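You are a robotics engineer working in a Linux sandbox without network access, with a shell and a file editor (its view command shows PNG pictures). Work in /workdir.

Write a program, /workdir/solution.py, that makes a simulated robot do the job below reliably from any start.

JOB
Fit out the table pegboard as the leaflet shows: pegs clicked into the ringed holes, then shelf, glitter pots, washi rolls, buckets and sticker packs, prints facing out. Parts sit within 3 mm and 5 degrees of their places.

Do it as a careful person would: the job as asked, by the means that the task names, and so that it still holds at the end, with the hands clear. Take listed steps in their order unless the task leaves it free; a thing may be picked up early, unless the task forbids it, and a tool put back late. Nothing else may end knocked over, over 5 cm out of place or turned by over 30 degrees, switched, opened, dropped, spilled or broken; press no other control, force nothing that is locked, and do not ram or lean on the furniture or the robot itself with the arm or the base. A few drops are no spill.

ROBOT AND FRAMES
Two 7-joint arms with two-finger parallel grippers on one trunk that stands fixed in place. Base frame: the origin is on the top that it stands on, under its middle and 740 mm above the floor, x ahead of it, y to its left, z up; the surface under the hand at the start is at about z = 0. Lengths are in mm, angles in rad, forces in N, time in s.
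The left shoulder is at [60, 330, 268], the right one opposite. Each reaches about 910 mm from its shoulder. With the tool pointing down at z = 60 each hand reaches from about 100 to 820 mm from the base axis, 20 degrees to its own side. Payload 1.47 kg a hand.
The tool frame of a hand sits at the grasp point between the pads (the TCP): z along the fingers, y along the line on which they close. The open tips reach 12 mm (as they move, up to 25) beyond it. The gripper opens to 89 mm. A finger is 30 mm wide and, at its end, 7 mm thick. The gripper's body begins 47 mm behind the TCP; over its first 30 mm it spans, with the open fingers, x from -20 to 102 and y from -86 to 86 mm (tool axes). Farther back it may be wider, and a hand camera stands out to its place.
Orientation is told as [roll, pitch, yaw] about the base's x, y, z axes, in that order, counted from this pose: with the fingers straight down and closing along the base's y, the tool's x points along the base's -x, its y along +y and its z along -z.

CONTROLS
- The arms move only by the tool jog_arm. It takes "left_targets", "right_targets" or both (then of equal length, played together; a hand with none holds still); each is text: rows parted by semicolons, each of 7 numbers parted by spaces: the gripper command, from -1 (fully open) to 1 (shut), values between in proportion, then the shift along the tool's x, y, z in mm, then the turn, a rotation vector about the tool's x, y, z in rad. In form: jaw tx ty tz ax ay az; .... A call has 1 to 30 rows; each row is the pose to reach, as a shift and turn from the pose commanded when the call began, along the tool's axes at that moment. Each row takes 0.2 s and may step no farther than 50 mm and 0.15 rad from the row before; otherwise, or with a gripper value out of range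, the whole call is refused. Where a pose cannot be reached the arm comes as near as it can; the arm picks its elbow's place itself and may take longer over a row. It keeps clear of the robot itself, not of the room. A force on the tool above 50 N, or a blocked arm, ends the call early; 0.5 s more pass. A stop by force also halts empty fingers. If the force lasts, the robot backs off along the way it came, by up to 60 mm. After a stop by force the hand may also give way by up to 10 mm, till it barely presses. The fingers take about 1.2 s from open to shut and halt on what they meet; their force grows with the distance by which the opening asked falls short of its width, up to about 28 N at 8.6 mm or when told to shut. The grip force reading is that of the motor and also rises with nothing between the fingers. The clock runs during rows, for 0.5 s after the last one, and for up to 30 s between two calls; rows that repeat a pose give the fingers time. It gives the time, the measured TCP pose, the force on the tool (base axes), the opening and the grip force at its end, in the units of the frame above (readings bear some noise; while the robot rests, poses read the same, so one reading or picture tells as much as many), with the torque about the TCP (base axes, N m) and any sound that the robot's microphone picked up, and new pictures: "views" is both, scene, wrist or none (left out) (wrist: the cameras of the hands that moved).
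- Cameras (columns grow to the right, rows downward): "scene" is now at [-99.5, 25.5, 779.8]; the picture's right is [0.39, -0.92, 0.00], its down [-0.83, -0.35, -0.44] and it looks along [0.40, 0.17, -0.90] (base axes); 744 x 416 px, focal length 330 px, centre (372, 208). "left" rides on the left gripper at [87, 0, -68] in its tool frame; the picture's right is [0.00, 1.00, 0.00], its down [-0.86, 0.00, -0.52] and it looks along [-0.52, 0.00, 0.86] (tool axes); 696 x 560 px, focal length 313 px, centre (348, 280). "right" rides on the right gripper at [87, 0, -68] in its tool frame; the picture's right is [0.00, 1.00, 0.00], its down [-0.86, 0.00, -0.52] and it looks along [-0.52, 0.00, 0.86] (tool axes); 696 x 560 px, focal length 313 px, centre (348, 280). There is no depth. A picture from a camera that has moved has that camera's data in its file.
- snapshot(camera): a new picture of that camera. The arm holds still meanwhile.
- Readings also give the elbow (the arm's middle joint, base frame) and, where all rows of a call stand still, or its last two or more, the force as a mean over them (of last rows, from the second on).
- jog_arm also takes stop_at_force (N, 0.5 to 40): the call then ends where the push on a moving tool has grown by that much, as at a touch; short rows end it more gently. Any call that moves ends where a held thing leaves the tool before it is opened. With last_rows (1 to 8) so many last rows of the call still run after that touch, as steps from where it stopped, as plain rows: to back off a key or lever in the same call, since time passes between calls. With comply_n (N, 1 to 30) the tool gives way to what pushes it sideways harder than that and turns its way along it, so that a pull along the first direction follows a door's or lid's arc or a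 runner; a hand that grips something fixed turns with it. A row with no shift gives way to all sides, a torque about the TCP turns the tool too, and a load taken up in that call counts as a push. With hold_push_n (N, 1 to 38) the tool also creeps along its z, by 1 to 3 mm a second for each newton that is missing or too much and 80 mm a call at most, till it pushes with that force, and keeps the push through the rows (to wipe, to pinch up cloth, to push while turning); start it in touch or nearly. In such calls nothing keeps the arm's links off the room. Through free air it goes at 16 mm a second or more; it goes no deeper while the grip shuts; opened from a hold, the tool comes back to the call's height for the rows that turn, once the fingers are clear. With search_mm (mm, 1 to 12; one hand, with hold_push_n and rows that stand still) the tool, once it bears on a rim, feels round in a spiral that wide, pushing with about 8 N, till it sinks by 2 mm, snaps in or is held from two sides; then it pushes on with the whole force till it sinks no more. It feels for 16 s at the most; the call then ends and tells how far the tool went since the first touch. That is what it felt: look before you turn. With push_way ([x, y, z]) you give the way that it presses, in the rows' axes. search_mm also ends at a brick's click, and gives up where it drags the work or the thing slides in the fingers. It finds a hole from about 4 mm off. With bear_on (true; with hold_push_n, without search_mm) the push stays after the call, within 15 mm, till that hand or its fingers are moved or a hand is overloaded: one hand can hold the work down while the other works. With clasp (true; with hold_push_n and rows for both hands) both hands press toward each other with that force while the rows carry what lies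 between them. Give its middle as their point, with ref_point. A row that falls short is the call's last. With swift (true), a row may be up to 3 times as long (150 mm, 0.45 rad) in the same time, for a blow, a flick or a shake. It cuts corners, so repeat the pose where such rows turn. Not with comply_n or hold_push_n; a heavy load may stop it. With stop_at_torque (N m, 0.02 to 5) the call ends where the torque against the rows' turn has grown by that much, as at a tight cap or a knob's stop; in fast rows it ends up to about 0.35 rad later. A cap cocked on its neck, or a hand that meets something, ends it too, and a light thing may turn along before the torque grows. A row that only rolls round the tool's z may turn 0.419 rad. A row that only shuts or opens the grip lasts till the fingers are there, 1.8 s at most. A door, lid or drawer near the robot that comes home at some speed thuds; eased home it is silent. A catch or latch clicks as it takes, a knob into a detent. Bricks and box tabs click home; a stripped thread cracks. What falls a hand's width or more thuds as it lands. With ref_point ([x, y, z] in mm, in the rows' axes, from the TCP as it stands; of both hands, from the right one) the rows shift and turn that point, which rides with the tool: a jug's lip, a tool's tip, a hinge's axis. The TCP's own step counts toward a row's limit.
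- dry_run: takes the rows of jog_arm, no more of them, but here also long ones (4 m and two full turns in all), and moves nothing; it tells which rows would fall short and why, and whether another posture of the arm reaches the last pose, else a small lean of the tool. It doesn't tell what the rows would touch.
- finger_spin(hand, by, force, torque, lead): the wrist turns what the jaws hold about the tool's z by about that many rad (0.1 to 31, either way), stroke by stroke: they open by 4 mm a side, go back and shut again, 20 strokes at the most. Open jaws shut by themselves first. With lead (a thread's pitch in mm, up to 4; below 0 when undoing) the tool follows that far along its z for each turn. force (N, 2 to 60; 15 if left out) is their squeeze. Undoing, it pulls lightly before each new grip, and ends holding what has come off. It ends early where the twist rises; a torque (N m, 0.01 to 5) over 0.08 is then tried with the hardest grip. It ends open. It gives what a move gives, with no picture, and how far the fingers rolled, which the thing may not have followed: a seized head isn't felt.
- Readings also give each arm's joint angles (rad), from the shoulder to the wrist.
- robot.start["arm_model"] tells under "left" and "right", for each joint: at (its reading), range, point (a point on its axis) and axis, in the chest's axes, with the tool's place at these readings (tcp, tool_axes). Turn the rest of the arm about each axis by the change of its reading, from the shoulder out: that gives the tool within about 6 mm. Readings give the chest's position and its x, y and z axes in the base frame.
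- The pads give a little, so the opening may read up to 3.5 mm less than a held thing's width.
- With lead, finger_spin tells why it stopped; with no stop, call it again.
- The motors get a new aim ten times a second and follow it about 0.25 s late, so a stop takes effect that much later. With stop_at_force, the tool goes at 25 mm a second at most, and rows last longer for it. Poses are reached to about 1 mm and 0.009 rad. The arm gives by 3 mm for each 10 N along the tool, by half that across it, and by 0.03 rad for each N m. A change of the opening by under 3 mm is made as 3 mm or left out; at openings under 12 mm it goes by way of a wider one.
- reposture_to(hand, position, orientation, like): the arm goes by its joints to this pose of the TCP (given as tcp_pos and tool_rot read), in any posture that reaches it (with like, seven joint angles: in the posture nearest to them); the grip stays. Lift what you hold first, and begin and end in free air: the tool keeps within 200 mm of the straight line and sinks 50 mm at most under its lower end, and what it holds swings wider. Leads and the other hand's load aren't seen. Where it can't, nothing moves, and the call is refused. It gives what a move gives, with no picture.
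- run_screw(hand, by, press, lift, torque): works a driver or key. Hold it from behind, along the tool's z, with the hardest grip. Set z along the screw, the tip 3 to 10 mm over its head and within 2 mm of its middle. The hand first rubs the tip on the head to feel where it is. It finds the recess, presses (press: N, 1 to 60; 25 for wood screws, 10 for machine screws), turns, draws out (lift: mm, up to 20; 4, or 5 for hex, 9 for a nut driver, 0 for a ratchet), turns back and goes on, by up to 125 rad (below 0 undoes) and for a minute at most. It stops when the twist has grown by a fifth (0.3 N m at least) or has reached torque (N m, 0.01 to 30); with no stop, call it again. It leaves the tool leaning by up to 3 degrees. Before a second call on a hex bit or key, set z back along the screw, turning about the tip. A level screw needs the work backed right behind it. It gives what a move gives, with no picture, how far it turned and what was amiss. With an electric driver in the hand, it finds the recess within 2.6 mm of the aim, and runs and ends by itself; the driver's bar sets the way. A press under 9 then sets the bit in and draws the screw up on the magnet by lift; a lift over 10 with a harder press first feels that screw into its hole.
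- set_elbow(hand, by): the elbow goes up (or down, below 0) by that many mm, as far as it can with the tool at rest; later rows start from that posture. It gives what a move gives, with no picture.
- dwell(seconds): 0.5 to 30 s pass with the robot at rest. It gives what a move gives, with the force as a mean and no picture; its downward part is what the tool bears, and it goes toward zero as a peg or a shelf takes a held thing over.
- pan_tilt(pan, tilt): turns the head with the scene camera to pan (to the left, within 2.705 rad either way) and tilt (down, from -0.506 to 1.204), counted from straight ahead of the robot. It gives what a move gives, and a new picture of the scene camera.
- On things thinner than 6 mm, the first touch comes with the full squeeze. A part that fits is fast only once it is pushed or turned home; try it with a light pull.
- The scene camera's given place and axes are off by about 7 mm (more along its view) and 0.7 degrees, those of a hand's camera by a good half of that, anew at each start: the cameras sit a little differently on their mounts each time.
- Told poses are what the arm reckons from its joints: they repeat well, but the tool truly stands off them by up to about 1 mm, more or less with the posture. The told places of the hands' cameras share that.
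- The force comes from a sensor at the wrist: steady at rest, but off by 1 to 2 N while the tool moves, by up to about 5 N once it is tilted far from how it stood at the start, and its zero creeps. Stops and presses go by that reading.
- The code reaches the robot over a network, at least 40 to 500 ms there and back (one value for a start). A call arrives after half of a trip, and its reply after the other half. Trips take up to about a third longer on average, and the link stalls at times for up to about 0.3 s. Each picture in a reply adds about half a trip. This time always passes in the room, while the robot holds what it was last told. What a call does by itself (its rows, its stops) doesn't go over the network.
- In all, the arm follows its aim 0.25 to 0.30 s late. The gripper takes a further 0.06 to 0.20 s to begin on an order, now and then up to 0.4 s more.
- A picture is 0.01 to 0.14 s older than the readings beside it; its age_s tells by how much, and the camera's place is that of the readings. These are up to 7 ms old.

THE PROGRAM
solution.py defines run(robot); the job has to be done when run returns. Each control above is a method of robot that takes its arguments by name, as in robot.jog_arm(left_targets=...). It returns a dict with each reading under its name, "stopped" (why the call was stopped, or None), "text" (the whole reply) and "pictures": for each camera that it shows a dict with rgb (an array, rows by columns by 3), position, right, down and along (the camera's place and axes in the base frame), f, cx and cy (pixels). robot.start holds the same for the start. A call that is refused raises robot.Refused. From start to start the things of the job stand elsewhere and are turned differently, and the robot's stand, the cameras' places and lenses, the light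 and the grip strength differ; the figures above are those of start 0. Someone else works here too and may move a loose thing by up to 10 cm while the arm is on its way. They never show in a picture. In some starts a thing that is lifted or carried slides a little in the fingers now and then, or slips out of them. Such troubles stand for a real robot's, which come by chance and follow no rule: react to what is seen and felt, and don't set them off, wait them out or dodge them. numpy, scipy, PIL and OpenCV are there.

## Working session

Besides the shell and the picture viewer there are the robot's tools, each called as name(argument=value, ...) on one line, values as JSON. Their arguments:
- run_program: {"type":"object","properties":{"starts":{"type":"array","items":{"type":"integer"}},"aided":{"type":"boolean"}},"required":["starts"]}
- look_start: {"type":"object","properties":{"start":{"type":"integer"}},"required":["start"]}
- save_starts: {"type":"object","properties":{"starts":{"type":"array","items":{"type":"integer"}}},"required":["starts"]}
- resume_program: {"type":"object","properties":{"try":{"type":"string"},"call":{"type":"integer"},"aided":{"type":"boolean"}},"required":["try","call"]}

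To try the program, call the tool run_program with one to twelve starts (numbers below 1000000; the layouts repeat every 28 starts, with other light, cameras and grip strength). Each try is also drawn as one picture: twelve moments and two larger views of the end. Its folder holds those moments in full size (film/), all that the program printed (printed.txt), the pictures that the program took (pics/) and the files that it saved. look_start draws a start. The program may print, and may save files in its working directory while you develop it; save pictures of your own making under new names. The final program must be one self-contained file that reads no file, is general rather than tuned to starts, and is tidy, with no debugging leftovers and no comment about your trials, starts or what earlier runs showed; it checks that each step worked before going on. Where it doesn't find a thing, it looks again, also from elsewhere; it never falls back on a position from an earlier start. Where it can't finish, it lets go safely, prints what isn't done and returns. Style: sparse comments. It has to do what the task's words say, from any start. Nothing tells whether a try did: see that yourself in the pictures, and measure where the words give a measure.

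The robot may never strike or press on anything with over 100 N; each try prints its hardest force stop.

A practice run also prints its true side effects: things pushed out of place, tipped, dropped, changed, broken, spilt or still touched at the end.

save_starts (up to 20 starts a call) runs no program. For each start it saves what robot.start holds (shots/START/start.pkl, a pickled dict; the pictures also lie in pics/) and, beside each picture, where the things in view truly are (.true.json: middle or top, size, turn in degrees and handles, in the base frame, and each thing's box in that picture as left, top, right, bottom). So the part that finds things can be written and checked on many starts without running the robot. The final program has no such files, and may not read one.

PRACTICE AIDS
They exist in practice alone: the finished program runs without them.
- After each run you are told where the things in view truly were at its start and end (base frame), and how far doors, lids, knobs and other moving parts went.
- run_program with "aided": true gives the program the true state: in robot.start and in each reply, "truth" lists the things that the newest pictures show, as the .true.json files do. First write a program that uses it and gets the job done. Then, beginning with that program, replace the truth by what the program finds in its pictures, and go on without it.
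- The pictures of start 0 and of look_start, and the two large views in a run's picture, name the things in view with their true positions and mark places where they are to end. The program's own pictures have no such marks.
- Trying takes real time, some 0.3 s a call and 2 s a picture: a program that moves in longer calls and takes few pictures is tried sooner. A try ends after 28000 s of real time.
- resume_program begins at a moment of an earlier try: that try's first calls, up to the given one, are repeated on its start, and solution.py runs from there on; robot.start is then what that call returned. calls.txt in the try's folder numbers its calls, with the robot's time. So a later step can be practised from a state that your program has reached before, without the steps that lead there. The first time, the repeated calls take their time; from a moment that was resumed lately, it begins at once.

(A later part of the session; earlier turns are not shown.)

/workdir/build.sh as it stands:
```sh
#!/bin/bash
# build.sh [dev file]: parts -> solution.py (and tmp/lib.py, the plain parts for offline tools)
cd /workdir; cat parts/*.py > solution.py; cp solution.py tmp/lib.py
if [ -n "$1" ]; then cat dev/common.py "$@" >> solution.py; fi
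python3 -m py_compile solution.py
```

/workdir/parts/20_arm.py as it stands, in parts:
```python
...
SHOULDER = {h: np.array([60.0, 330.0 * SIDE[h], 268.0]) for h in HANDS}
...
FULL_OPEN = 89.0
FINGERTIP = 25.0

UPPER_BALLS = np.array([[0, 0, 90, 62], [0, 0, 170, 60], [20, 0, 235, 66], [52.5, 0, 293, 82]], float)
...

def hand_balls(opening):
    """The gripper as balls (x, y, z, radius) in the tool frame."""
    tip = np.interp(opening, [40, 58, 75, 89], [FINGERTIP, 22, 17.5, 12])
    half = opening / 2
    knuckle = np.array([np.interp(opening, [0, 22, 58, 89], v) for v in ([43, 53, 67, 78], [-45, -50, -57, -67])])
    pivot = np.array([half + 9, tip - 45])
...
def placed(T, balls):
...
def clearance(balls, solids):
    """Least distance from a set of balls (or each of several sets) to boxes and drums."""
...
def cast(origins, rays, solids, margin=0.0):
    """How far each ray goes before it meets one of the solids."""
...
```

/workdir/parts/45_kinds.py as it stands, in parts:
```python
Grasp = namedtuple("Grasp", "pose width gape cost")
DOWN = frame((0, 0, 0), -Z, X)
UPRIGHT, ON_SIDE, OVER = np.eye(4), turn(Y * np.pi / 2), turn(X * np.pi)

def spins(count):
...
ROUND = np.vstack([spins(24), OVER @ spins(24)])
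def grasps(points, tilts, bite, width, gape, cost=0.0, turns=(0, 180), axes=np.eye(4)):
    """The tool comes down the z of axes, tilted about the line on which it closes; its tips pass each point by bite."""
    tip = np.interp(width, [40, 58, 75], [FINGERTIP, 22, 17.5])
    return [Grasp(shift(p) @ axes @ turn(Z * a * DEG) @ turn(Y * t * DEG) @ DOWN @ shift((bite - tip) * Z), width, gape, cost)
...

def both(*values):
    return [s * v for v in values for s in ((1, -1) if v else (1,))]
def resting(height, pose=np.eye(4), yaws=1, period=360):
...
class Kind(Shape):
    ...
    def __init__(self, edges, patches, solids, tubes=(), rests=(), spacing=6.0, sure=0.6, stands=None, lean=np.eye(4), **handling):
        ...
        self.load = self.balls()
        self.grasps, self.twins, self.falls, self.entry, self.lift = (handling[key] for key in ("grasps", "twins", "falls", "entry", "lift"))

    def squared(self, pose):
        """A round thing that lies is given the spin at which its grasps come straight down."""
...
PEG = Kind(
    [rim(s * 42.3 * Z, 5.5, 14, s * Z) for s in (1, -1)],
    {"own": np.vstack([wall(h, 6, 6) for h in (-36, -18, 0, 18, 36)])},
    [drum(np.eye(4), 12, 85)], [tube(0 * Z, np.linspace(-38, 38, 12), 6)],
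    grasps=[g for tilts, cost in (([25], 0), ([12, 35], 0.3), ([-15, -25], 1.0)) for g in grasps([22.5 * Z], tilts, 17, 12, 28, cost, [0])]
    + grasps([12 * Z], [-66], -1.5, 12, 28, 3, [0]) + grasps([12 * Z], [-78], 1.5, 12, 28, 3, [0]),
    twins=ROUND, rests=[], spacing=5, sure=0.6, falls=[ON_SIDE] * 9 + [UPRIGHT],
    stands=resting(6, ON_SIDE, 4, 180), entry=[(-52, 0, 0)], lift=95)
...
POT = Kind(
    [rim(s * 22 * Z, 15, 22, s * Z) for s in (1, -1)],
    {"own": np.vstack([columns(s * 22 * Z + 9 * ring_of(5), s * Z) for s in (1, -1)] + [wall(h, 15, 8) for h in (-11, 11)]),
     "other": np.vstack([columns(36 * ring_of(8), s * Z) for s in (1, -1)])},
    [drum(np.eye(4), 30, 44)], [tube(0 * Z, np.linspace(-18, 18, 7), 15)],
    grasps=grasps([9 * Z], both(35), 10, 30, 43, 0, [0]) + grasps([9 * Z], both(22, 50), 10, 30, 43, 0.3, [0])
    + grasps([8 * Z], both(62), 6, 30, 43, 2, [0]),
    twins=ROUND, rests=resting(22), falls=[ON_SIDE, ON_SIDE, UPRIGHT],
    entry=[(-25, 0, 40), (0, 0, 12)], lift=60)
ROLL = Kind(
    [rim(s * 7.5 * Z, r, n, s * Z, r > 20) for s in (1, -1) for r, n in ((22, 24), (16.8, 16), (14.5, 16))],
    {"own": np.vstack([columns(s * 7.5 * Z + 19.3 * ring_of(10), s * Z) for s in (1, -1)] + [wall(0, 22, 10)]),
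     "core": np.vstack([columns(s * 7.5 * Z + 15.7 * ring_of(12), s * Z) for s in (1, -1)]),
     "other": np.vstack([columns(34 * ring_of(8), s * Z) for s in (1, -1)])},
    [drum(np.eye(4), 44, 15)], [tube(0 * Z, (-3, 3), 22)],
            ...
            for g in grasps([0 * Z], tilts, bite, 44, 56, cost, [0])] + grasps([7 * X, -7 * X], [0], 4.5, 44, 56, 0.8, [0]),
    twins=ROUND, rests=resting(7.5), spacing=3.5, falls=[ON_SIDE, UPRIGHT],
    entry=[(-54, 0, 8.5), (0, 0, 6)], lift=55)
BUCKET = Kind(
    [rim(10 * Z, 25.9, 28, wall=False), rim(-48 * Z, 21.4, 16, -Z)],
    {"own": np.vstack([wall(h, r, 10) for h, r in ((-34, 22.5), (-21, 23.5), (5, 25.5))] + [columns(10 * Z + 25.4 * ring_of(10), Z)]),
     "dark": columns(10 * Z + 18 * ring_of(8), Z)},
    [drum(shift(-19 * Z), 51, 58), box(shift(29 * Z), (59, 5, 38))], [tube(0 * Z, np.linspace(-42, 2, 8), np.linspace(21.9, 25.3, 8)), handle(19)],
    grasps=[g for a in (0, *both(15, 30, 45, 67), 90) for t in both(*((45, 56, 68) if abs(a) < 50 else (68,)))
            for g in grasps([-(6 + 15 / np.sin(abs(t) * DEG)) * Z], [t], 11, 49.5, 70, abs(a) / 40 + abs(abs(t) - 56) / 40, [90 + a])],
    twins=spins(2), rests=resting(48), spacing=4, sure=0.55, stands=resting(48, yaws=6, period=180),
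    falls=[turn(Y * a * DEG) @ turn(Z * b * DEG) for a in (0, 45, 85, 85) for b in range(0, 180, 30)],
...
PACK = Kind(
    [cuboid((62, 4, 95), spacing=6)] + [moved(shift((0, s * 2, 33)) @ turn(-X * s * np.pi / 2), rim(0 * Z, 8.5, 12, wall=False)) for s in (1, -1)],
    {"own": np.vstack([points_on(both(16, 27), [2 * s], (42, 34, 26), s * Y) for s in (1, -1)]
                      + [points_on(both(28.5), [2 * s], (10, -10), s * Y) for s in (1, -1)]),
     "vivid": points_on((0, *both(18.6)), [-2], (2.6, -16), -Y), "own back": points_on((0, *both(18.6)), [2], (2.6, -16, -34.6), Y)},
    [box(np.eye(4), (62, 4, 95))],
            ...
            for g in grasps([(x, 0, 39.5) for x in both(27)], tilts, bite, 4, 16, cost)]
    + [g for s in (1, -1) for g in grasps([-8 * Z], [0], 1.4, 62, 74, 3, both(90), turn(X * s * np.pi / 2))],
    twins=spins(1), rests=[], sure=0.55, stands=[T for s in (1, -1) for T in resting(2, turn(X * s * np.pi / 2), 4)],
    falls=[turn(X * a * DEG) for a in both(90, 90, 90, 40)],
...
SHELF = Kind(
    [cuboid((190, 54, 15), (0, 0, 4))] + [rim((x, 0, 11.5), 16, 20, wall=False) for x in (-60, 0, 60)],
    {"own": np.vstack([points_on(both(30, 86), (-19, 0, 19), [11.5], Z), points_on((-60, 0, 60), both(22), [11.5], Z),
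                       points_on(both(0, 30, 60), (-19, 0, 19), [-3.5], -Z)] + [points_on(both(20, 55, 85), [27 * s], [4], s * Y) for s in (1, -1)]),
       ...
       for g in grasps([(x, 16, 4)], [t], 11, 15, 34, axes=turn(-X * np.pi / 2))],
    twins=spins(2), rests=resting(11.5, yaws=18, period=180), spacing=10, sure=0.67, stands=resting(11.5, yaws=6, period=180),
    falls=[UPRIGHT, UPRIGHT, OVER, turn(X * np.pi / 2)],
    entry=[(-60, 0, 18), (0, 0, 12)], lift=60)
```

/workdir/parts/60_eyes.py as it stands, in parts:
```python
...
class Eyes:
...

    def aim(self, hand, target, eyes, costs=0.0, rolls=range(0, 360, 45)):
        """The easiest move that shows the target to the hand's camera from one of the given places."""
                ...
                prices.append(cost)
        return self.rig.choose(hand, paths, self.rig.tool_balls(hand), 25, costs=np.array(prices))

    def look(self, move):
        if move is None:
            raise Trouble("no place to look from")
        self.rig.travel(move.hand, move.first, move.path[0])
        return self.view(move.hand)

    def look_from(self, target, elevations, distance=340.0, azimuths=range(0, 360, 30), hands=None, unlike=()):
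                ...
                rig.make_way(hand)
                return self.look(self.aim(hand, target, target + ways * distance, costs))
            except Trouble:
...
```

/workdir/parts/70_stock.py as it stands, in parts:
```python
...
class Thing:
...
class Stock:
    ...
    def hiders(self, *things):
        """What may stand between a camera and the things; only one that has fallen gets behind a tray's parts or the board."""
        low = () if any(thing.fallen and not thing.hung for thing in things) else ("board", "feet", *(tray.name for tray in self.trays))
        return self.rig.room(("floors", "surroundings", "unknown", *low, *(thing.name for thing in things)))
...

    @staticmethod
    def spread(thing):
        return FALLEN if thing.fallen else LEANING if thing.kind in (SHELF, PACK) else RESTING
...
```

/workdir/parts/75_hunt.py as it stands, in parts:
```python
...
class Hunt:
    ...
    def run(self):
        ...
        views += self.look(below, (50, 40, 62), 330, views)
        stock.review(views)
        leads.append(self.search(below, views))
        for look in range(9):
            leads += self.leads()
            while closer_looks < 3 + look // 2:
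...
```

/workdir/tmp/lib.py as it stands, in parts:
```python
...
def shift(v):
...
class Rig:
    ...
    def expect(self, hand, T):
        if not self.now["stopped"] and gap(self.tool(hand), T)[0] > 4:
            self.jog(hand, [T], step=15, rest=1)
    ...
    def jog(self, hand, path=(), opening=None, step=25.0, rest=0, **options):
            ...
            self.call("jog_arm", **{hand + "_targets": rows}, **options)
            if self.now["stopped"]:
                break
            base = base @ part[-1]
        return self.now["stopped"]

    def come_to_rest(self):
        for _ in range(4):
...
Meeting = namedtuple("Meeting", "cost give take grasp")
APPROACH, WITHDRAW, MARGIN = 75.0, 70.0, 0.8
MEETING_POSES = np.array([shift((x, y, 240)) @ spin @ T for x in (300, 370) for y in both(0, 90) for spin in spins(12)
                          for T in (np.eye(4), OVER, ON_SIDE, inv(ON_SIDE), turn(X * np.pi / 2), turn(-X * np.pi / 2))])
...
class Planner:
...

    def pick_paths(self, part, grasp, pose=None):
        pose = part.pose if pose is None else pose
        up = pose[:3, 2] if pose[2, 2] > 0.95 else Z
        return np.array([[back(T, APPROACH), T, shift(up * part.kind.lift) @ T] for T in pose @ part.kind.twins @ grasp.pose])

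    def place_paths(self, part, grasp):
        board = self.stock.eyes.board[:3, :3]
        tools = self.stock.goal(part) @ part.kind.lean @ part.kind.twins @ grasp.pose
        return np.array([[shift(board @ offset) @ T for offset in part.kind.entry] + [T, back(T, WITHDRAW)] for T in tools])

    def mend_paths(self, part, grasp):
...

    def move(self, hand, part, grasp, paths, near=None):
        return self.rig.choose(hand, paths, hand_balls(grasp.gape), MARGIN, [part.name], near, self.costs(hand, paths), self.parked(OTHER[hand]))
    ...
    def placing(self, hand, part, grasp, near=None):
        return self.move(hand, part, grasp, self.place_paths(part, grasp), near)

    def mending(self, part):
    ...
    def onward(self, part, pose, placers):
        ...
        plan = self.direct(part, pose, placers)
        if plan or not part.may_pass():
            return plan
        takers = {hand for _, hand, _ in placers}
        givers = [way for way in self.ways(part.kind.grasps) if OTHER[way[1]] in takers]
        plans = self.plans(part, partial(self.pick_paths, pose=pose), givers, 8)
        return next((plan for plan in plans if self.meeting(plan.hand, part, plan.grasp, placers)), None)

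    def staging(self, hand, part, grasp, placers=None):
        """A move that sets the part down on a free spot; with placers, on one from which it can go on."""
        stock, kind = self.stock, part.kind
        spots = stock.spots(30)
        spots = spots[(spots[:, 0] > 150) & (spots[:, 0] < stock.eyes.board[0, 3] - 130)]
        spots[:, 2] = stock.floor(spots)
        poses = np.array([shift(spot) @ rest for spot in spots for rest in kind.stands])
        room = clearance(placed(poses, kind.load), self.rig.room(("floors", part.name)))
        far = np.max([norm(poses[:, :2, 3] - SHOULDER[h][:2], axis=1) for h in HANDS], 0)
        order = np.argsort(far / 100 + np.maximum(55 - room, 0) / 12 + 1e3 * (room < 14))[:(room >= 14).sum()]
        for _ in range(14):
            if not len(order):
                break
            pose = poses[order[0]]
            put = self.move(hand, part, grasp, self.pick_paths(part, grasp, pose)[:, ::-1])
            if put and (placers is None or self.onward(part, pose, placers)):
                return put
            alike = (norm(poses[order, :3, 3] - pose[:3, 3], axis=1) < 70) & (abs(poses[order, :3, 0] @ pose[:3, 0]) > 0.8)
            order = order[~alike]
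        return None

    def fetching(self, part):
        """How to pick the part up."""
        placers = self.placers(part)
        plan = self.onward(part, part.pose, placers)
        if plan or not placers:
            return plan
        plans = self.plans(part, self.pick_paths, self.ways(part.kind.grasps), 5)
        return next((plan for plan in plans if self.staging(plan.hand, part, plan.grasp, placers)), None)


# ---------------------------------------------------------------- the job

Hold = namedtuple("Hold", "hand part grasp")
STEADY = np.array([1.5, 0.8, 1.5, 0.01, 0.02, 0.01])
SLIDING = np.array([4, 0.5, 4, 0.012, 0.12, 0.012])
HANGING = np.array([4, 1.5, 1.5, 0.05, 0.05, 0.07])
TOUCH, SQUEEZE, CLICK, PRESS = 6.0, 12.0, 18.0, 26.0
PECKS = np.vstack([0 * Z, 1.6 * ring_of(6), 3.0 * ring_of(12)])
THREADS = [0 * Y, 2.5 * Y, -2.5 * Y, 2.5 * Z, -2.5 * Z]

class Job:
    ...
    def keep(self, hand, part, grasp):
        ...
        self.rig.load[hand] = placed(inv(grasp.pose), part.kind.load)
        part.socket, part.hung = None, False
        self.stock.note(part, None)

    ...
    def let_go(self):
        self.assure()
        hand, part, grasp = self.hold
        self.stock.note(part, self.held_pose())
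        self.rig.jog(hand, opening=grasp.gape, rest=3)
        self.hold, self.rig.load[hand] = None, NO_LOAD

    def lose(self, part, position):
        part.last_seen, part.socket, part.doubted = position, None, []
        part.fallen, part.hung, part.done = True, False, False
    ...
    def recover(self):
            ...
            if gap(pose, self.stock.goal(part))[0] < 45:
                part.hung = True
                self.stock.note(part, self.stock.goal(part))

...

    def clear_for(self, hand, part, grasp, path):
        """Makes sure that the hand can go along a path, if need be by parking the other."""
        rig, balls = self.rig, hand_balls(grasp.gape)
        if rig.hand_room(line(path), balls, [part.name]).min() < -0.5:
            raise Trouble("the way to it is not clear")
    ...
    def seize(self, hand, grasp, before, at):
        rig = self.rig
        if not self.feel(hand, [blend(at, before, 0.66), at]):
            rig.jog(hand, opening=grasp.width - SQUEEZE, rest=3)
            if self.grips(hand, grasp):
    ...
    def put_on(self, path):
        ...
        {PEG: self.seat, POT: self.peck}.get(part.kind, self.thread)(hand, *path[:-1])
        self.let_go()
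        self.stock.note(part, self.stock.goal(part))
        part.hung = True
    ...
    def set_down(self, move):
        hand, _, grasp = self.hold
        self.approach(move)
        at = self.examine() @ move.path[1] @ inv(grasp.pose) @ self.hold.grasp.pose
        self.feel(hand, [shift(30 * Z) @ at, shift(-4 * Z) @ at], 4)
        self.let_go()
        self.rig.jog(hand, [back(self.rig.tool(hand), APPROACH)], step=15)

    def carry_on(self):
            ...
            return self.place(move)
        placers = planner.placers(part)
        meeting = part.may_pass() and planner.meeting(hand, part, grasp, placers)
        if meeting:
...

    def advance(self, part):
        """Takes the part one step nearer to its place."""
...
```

```bash
cd /workdir && cat > tmp/ed.py <<'E'
def sub(f,a,b,n=1):
    s=open(f).read(); assert s.count(a)>=1,(f,a); open(f,'w').write(s.replace(a,b,n))
def between(f,a,b,new):
    s=open(f).read(); i=s.index(a); j=s.index(b,i) if b else len(s); open(f,'w').write(s[:i]+new+s[j:])
G,A,R,H,K,V,E,S,U,P,J=('parts/'+n+'.py' for n in '10_geom 20_arm 30_rig 40_shapes 45_kinds 50_sight 60_eyes 70_stock 75_hunt 80_plan 90_job'.split())
E
python3 - <<'EE'
import sys; sys.path.insert(0,'tmp')
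from ed import *
sub(S,'any(thing.fallen and not thing.hung for thing in things)','any(thing.fallen for thing in things)')
# eyes: open the fingers to look
sub(E,'''    def aim(self, hand, target, eyes, costs=0.0, rolls=range(0, 360, 45)):''','''    def aim(self, hand, target, eyes, costs=0.0, rolls=range(0, 360, 45), opening=None):''')
sub(E,'''        return self.rig.choose(hand, paths, self.rig.tool_balls(hand), 25, costs=np.array(prices))''','''        return self.rig.choose(hand, paths, hand_balls(opening or self.rig.opening(hand)), 25, costs=np.array(prices))''')
sub(E,'''    def look(self, move):
        if move is None:
            raise Trouble("no place to look from")
        self.rig.travel(move.hand, move.first, move.path[0])
''','''    def look(self, move, opening=0):
        if move is None:
            raise Trouble("no place to look from")
        self.rig.travel(move.hand, move.first, move.path[0])
        if self.rig.opening(move.hand) < opening - 10:
            self.rig.jog(move.hand, opening=opening)
''')
sub(E,'''self.look(self.aim(hand, target, target + ways * distance, costs))''','''self.look(self.aim(hand, target, target + ways * distance, costs, opening=FULL_OPEN), FULL_OPEN)''')
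# rig: a row that falls short ends the call
sub(R,'''            if self.now["stopped"]:
                break
            base = base @ part[-1]
''','''            base = base @ part[-1]
            if self.now["stopped"] or gap(self.tool(hand), base)[0] > 20:
                break
''')
sub(R,'''        if not self.now["stopped"] and gap(self.tool(hand), T)[0] > 4:''','''        if not self.now["stopped"] and 4 < gap(self.tool(hand), T)[0] < 20:''')
# kinds
sub(A,'''def hand_balls(opening):
    """The gripper as balls (x, y, z, radius) in the tool frame."""
    tip = np.interp(opening, [40, 58, 75, 89], [FINGERTIP, 22, 17.5, 12])
    half = opening / 2
''','''def fingertip(opening):
    return np.interp(opening, [40, 58, 75, 89], [25, 22, 17.5, 12])


def hand_balls(opening):
    """The gripper as balls (x, y, z, radius) in the tool frame."""
    tip, half = fingertip(opening), opening / 2
''')
sub(A,'FINGERTIP = 25.0\n','')
between(K,'''    tip = np.interp(width''','def both(','''    return [Grasp(shift(p) @ axes @ turn(Z * a * DEG) @ turn(Y * t * DEG) @ DOWN @ shift((bite - fingertip(width)) * Z), width, gape, cost)
            for p, t, a in itertools.product(points, tilts, turns)]


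def pinches(points, depths, width, gape, cost=0.0, turns=(0, 180), axes=np.eye(4), tilts=(0, 22, 42, 60)):
    """Makeshift grasps: the lowest corners of the fingers pass each point by a depth, the greater the better."""
    return [Grasp(shift(p) @ axes @ turn(Z * a * DEG) @ shift(-depth * Z) @ turn(Y * t * DEG) @ DOWN @ shift((15 * np.sign(t), 0, -fingertip(width))),
                  width, gape, MAKESHIFT + cost + abs(t) / 40 + norm(p) / 50 + 1.5 * n)
            for p, t, a, (n, depth) in itertools.product(points, tilts, turns, enumerate(depths))]


''')
sub(K,'''DOWN = frame((0, 0, 0), -Z, X)
''','''MAKESHIFT = 5.0
DOWN = frame((0, 0, 0), -Z, X)
''')
sub(K,'''self.grasps, self.twins, self.falls, self.entry, self.lift = (handling[key] for key in ("grasps", "twins", "falls", "entry", "lift"))''',
'''self.grasps, self.pinches, self.twins = handling["grasps"], handling["pinches"], handling["twins"]
        self.falls, self.entry, self.lift = handling["falls"], handling["entry"], handling["lift"]''')
sub(K,'''    twins=ROUND, rests=[], spacing=5,''','''    pinches=pinches([z * Z for z in both(0, 18, 34)] + [46 * Z], (4, 0.5), 12, 20, 0, [0], ON_SIDE)
    + pinches([0 * Z], (4,), 85, 89, 3, both(90), ON_SIDE, (0, 22, -22, 42)) + grasps([30 * Z], [0], 10, 12, 28, MAKESHIFT, [0]),
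    twins=ROUND, rests=[], spacing=5,''')
sub(K,'''    twins=ROUND, rests=resting(22),''','''    pinches=pinches([z * Z for z in both(0, 14)], (8, 1), 30, 40, 0, [0], ON_SIDE) + pinches([14 * Z], (6, 0), 30, 40, 0, [0], tilts=(0,))
    + pinches([y * Y for y in both(0, 12)], (6, -5), 44, 55, 0.5, [90], ON_SIDE, (0,)),
    twins=ROUND, rests=resting(22), stands=resting(22) + resting(15, ON_SIDE, 4, 180),''')
sub(K,'''    twins=ROUND, rests=resting(7.5),''','''    pinches=pinches([0 * Z], (5, -2), 44, 53, 0, [0]) + pinches([0 * Z], (7,), 44, 54, 0, [0], ON_SIDE, both(0, 22, 42))
    + pinches([0 * Z], (-6,), 15, 27, 0.5, [90], ON_SIDE, (0,)),
    twins=ROUND, rests=resting(7.5),''')
sub(K,'''    twins=spins(2), rests=resting(48), spacing=4, sure=0.55, stands=resting(48, yaws=6, period=180),''',
'''    pinches=[g for a in range(0, 180, 20) for z, width in ((-8, 50), (-30, 46.5))
             for g in pinches([z * Z], (10,), width, 64, 0, (0, 180), turn(Z * a * DEG) @ ON_SIDE, (0, 25, 45))]
    + pinches([0 * Z], (8,), 51, 64, tilts=(0, 22)),
    twins=spins(2), rests=resting(48), spacing=4, sure=0.55,
    stands=resting(48, yaws=6, period=180) + resting(23.7, turn(Y * 86 * DEG) @ turn(Z * np.pi / 2), 6),''')
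between(K,'''
    + [g for s in (1, -1) for g in grasps([-8 * Z]''','    twins=spins(1)',''',
    pinches=[g for s in (1, -1) for g in pinches([z * Z for z in both(0, 20, 38)], (7, 1.3), 62, 72, 0, both(90), turn(X * s * np.pi / 2))]
    + [g for p, axes in (((20, 0, 0), ON_SIDE), ((-20, 0, 0), inv(ON_SIDE)), ((0, 0, -36), OVER))
       for g in grasps([p], both(0, 25), 6, 4, 16, MAKESHIFT, axes=axes)],
''')
sub(K,'''    twins=spins(2), rests=resting(11.5, yaws=18''','''    pinches=[g for axes in (UPRIGHT, OVER) for g in pinches([(x, 0, 4) for x in both(0, 30, 60, 85)], (5, -2), 54, 65, 0, [0], axes, (0, 22, 42))],
    twins=spins(2), rests=resting(11.5, yaws=18''')
sub(K,'''stands=resting(11.5, yaws=6, period=180),''','''
    stands=resting(11.5, yaws=6, period=180) + resting(11.5, OVER, 4, 180) + resting(27, turn(X * np.pi / 2), 4, 180),''')
sub(K,'sure=0.67, \n','sure=0.67,\n')
# planner
sub(P,'APPROACH, WITHDRAW, MARGIN = 75.0, 70.0, 0.8','APPROACH, WITHDRAW, MARGIN, BRUSH = 75.0, 70.0, 0.8, -2.0')
between(P,'    def pick_paths(','    def place_paths(','''    def pick_paths(self, part, grasp, pose=None):
        """Paths that go to a part and lift it, or draw it out from under the board and what hangs on it."""
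        kind, pose = part.kind, part.kind.squared(part.pose if pose is None else pose)
        away = kind.lift * (pose[:3, 2] if pose[2, 2] > 0.95 else Z)
        overhead = self.rig.solids["board"] + [solid for other in self.stock.parts if other.hung for solid in self.rig.solids[other.name]]
        if cast(apply(pose, kind.edges[:, :3]), Z, overhead, 4).min() < kind.lift:
            away = 15 * Z - 90 * self.stock.eyes.board[:3, 0]
        return np.array([[back(T, APPROACH), T, shift(away) @ T] for T in pose @ kind.twins @ grasp.pose])

''')
between(P,'    def move(','    @staticmethod\n    def ways','''    def move(self, hand, part, grasp, paths, near=None, margin=MARGIN):
        return self.rig.choose(hand, paths, hand_balls(grasp.gape), margin, [part.name], near, self.costs(hand, paths), self.parked(OTHER[hand]))

    def ranked(self, part, paths_of, ways, margin=MARGIN):
        """Of some (cost, hand, grasp), those whose paths may do, the likeliest first."""
        rated = []
        for cost, hand, grasp in ways:
            paths = paths_of(part, grasp)
            guess = self.rig.rate(hand, paths, hand_balls(grasp.gape), margin, [part.name], costs=self.costs(hand, paths))[1].min()
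            rated.append((cost + guess, hand, grasp))
        return sorted((way for way in rated if np.isfinite(way[0])), key=lambda way: way[0])

    def plans(self, part, paths_of, ways, count, margin=MARGIN):
        """So many of them that do, each with its move."""
        plans = (Plan(cost, hand, grasp, self.move(hand, part, grasp, paths_of(part, grasp), None, margin))
                 for cost, hand, grasp in self.ranked(part, paths_of, ways, margin))
        return itertools.islice((plan for plan in plans if plan.move), count)

''')
sub(P,'''        return self.move(hand, part, grasp, self.place_paths(part, grasp), near)
''','''        return self.move(hand, part, grasp, self.place_paths(part, grasp), near) if grasp.cost < MAKESHIFT else None
''')
sub(P,'''        if plan or not part.may_pass():
            return plan
        takers = {hand for _, hand, _ in placers}
        givers = [way for way in self.ways(part.kind.grasps) if OTHER[way[1]] in takers]
''','''        if plan or part.kind not in PASSED_ON:
            return plan
        takers = {hand for _, hand, _ in placers}
        givers = [way for way in self.ways(part.kind.grasps + part.kind.pinches * (part.kind is PACK)) if OTHER[way[1]] in takers]
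''')
sub(P,'''MEETING_POSES =''','''PASSED_ON = (PEG, SHELF, PACK)
MEETING_POSES =''')
between(P,'    def staging(',None,'''    def staging(self, hand, part, grasp, placers=None):
        """A move that sets the part down on a free spot; with placers, on one from which it can go on."""
        stock, kind = self.stock, part.kind
        rests = [shift(LEEWAY * Z) @ rest for rest in kind.stands]
        rests = [rest for rest in rests if clearance(placed(rest @ kind.twins @ grasp.pose, hand_balls(grasp.gape)), [TABLE]).max() > 0.4]
        if not rests:
            return None
        spots = stock.spots(30)
        spots = spots[(spots[:, 0] > 150) & (spots[:, 0] < stock.eyes.board[0, 3] - 130)]
        spots[:, 2] = stock.floor(spots)
        poses = np.array([shift(spot) @ rest for spot in spots for rest in rests])
        room = clearance(placed(poses, kind.load), self.rig.room(("floors", part.name)))
        far = np.max([norm(poses[:, :2, 3] - SHOULDER[h][:2], axis=1) for h in HANDS], 0)
        order = np.argsort(far / 100 + np.maximum(55 - room, 0) / 12 + 1.5 * (poses[:, 2, 2] < 0.9) + 1e3 * (room < 14))[:(room >= 14).sum()]
        dead_ends = 0
        for _ in range(40):
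            if not len(order) or dead_ends > 6:
                break
            pose = poses[order[0]]
            put = self.move(hand, part, grasp, self.pick_paths(part, grasp, pose)[:, ::-1])
            if put and (placers is None or self.onward(part, shift(-LEEWAY * Z) @ pose, placers)):
                return put
            alike = (norm(poses[order, :3, 3] - pose[:3, 3], axis=1) < 70) & ((poses[order, :3, :3] * pose[:3, :3]).sum((1, 2)) > 2.6)
            order, dead_ends = order[~alike], dead_ends + bool(put)
        return None

    def relay(self, hand, part, grasp, placers):
        """A meeting or a move to a free spot, for a part that this hand can't place."""
        ways = [partial(self.staging, hand, part, grasp, placers), partial(self.meeting, hand, part, grasp, placers)]
        return next(filter(None, (way() for way in (ways[::-1] if part.kind in PASSED_ON else ways))), None)

    def fetching(self, part):
        """How to pick the part up; at a pinch the fingers may brush its neighbours."""
        placers = self.placers(part)
        plan = self.onward(part, part.pose, placers)
        if plan or not placers:
            return plan
        for margin in (MARGIN, BRUSH):
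            for plan in self.plans(part, self.pick_paths, self.ways(part.kind.grasps + part.kind.pinches), 4, margin):
                if self.relay(plan.hand, part, plan.grasp, placers):
                    return plan
        return None
''')
sub(P,'BRUSH = 75.0, 70.0, 0.8, -2.0','BRUSH, LEEWAY = 75.0, 70.0, 0.8, -2.0, 3.0')
# job
sub(J,'''        part.socket, part.hung = None, False
''','''        part.socket, part.hung, part.fallen = None, False, False
''')
sub(J,'''                part.hung = True
                self.stock.note(part, self.stock.goal(part))''','''                part.hung, part.fallen = True, False
                self.stock.note(part, self.stock.goal(part))''')
sub(J,'''    def clear_for(self, hand, part, grasp, path):''','''    def clear_for(self, hand, part, grasp, path, margin=-0.5):''')
sub(J,'''[part.name]).min() < -0.5:''','''[part.name]).min() < margin:''')
sub(J,'''        if not self.feel(hand, [blend(at, before, 0.66), at]):
''','''        if not self.feel(hand, [blend(at, before, 0.66), at]) or gap(rig.tool(hand), at)[0] < 3:
''')
sub(J,'''        stock.review(views)
        before, at, lifted = path = self.planner.pick_paths(part, grasp)[plan.move.index]
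        self.clear_for(hand, part, grasp, path)
''','''        stock.review(views, part.fallen)
        before, at, lifted = path = self.planner.pick_paths(part, grasp)[plan.move.index]
        self.clear_for(hand, part, grasp, path, BRUSH - 1 if part.fallen else -0.5)
''')
sub(J,'''        hand, _, grasp = self.hold
        self.approach(move)
        at = self.examine() @ move.path[1] @ inv(grasp.pose) @ self.hold.grasp.pose
        self.feel(hand, [shift(30 * Z) @ at, shift(-4 * Z) @ at], 4)
        self.let_go()
''','''        hand, part, grasp = self.hold
        self.approach(move)
        at = self.examine() @ move.path[1] @ inv(grasp.pose) @ self.hold.grasp.pose
        self.feel(hand, [shift(30 * Z) @ at, shift(-(LEEWAY + 4) * Z) @ at], 4)
        self.let_go()
        part.fallen = True
''')
between(J,'''        placers = planner.placers(part)
        meeting =''','    def advance','''        move = planner.relay(hand, part, grasp, planner.placers(part)) or planner.staging(hand, part, grasp)
        if not move:
            raise Trouble("no way to take it on")
        return (self.hand_over if isinstance(move, Meeting) else self.set_down)(move)

''')
sub(J,'''                    self.let_go()
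                    self.rig.jog(hand, [shift(height''','''                    self.hold.part.fallen = True
                    self.let_go()
                    self.rig.jog(hand, [shift(height''')
EE
./build.sh; export OMP_NUM_THREADS=1; cat > tmp/t1.py <<'E'
from dbg import *
for k,n in ((PEG,'peg'),(POT,'pot'),(ROLL,'roll'),(BUCKET,'bucket'),(PACK,'pack'),(SHELF,'shelf')):
    print(n,len(k.grasps),len(k.pinches),len(k.stands),len(k.load))
for g in pinches([0*Z],(4,),12,20,tilts=(0,42,-22),turns=[0]):
    b=placed(g.pose,hand_balls(12)); i=(b[:,2]-b[:,3]).argmin(); print(b[i],'camera',b[-3,:3], 'z',g.pose[:3,2])
E
python3 tmp/t1.py
```

```text
peg 7 57 4 8
pot 8 32 5 2
roll 8 14 1 9
bucket 48 112 12 32
pack 20 178 8 70
shelf 74 84 14 64
[-12.   -9.5  -1.    3.5] camera [92.  0. 99.] z [ 0.  0. -1.]
[ 22.07  -9.5  -19.84   3.5 ] camera [148.44   0.     0.95] z [-0.67  0.   -0.74]
[-26.16  -9.5  -11.33   3.5 ] camera [ 32.81   0.   120.34] z [ 0.37  0.   -0.93]
```

```bash
cd /workdir && ls && wc -l parts/*.py dev/*.py
```

```text
__pycache__
build.sh
dev
log.txt
parts
pics
runs
shots
solution.py
start0
tmp
   100 parts/10_geom.py
   193 parts/20_arm.py
   310 parts/30_rig.py
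   131 parts/40_shapes.py
   170 parts/45_kinds.py
   287 parts/50_sight.py
   176 parts/60_eyes.py
   243 parts/70_stock.py
   145 parts/75_hunt.py
   183 parts/80_plan.py
   391 parts/90_job.py
    47 dev/common.py
    18 dev/drop.py
    37 dev/e1.py
    42 dev/e2.py
    27 dev/e3.py
    23 dev/e4.py
    18 dev/e5.py
    32 dev/e6.py
    21 dev/e7.py
    87 dev/j.py
  2681 total
```

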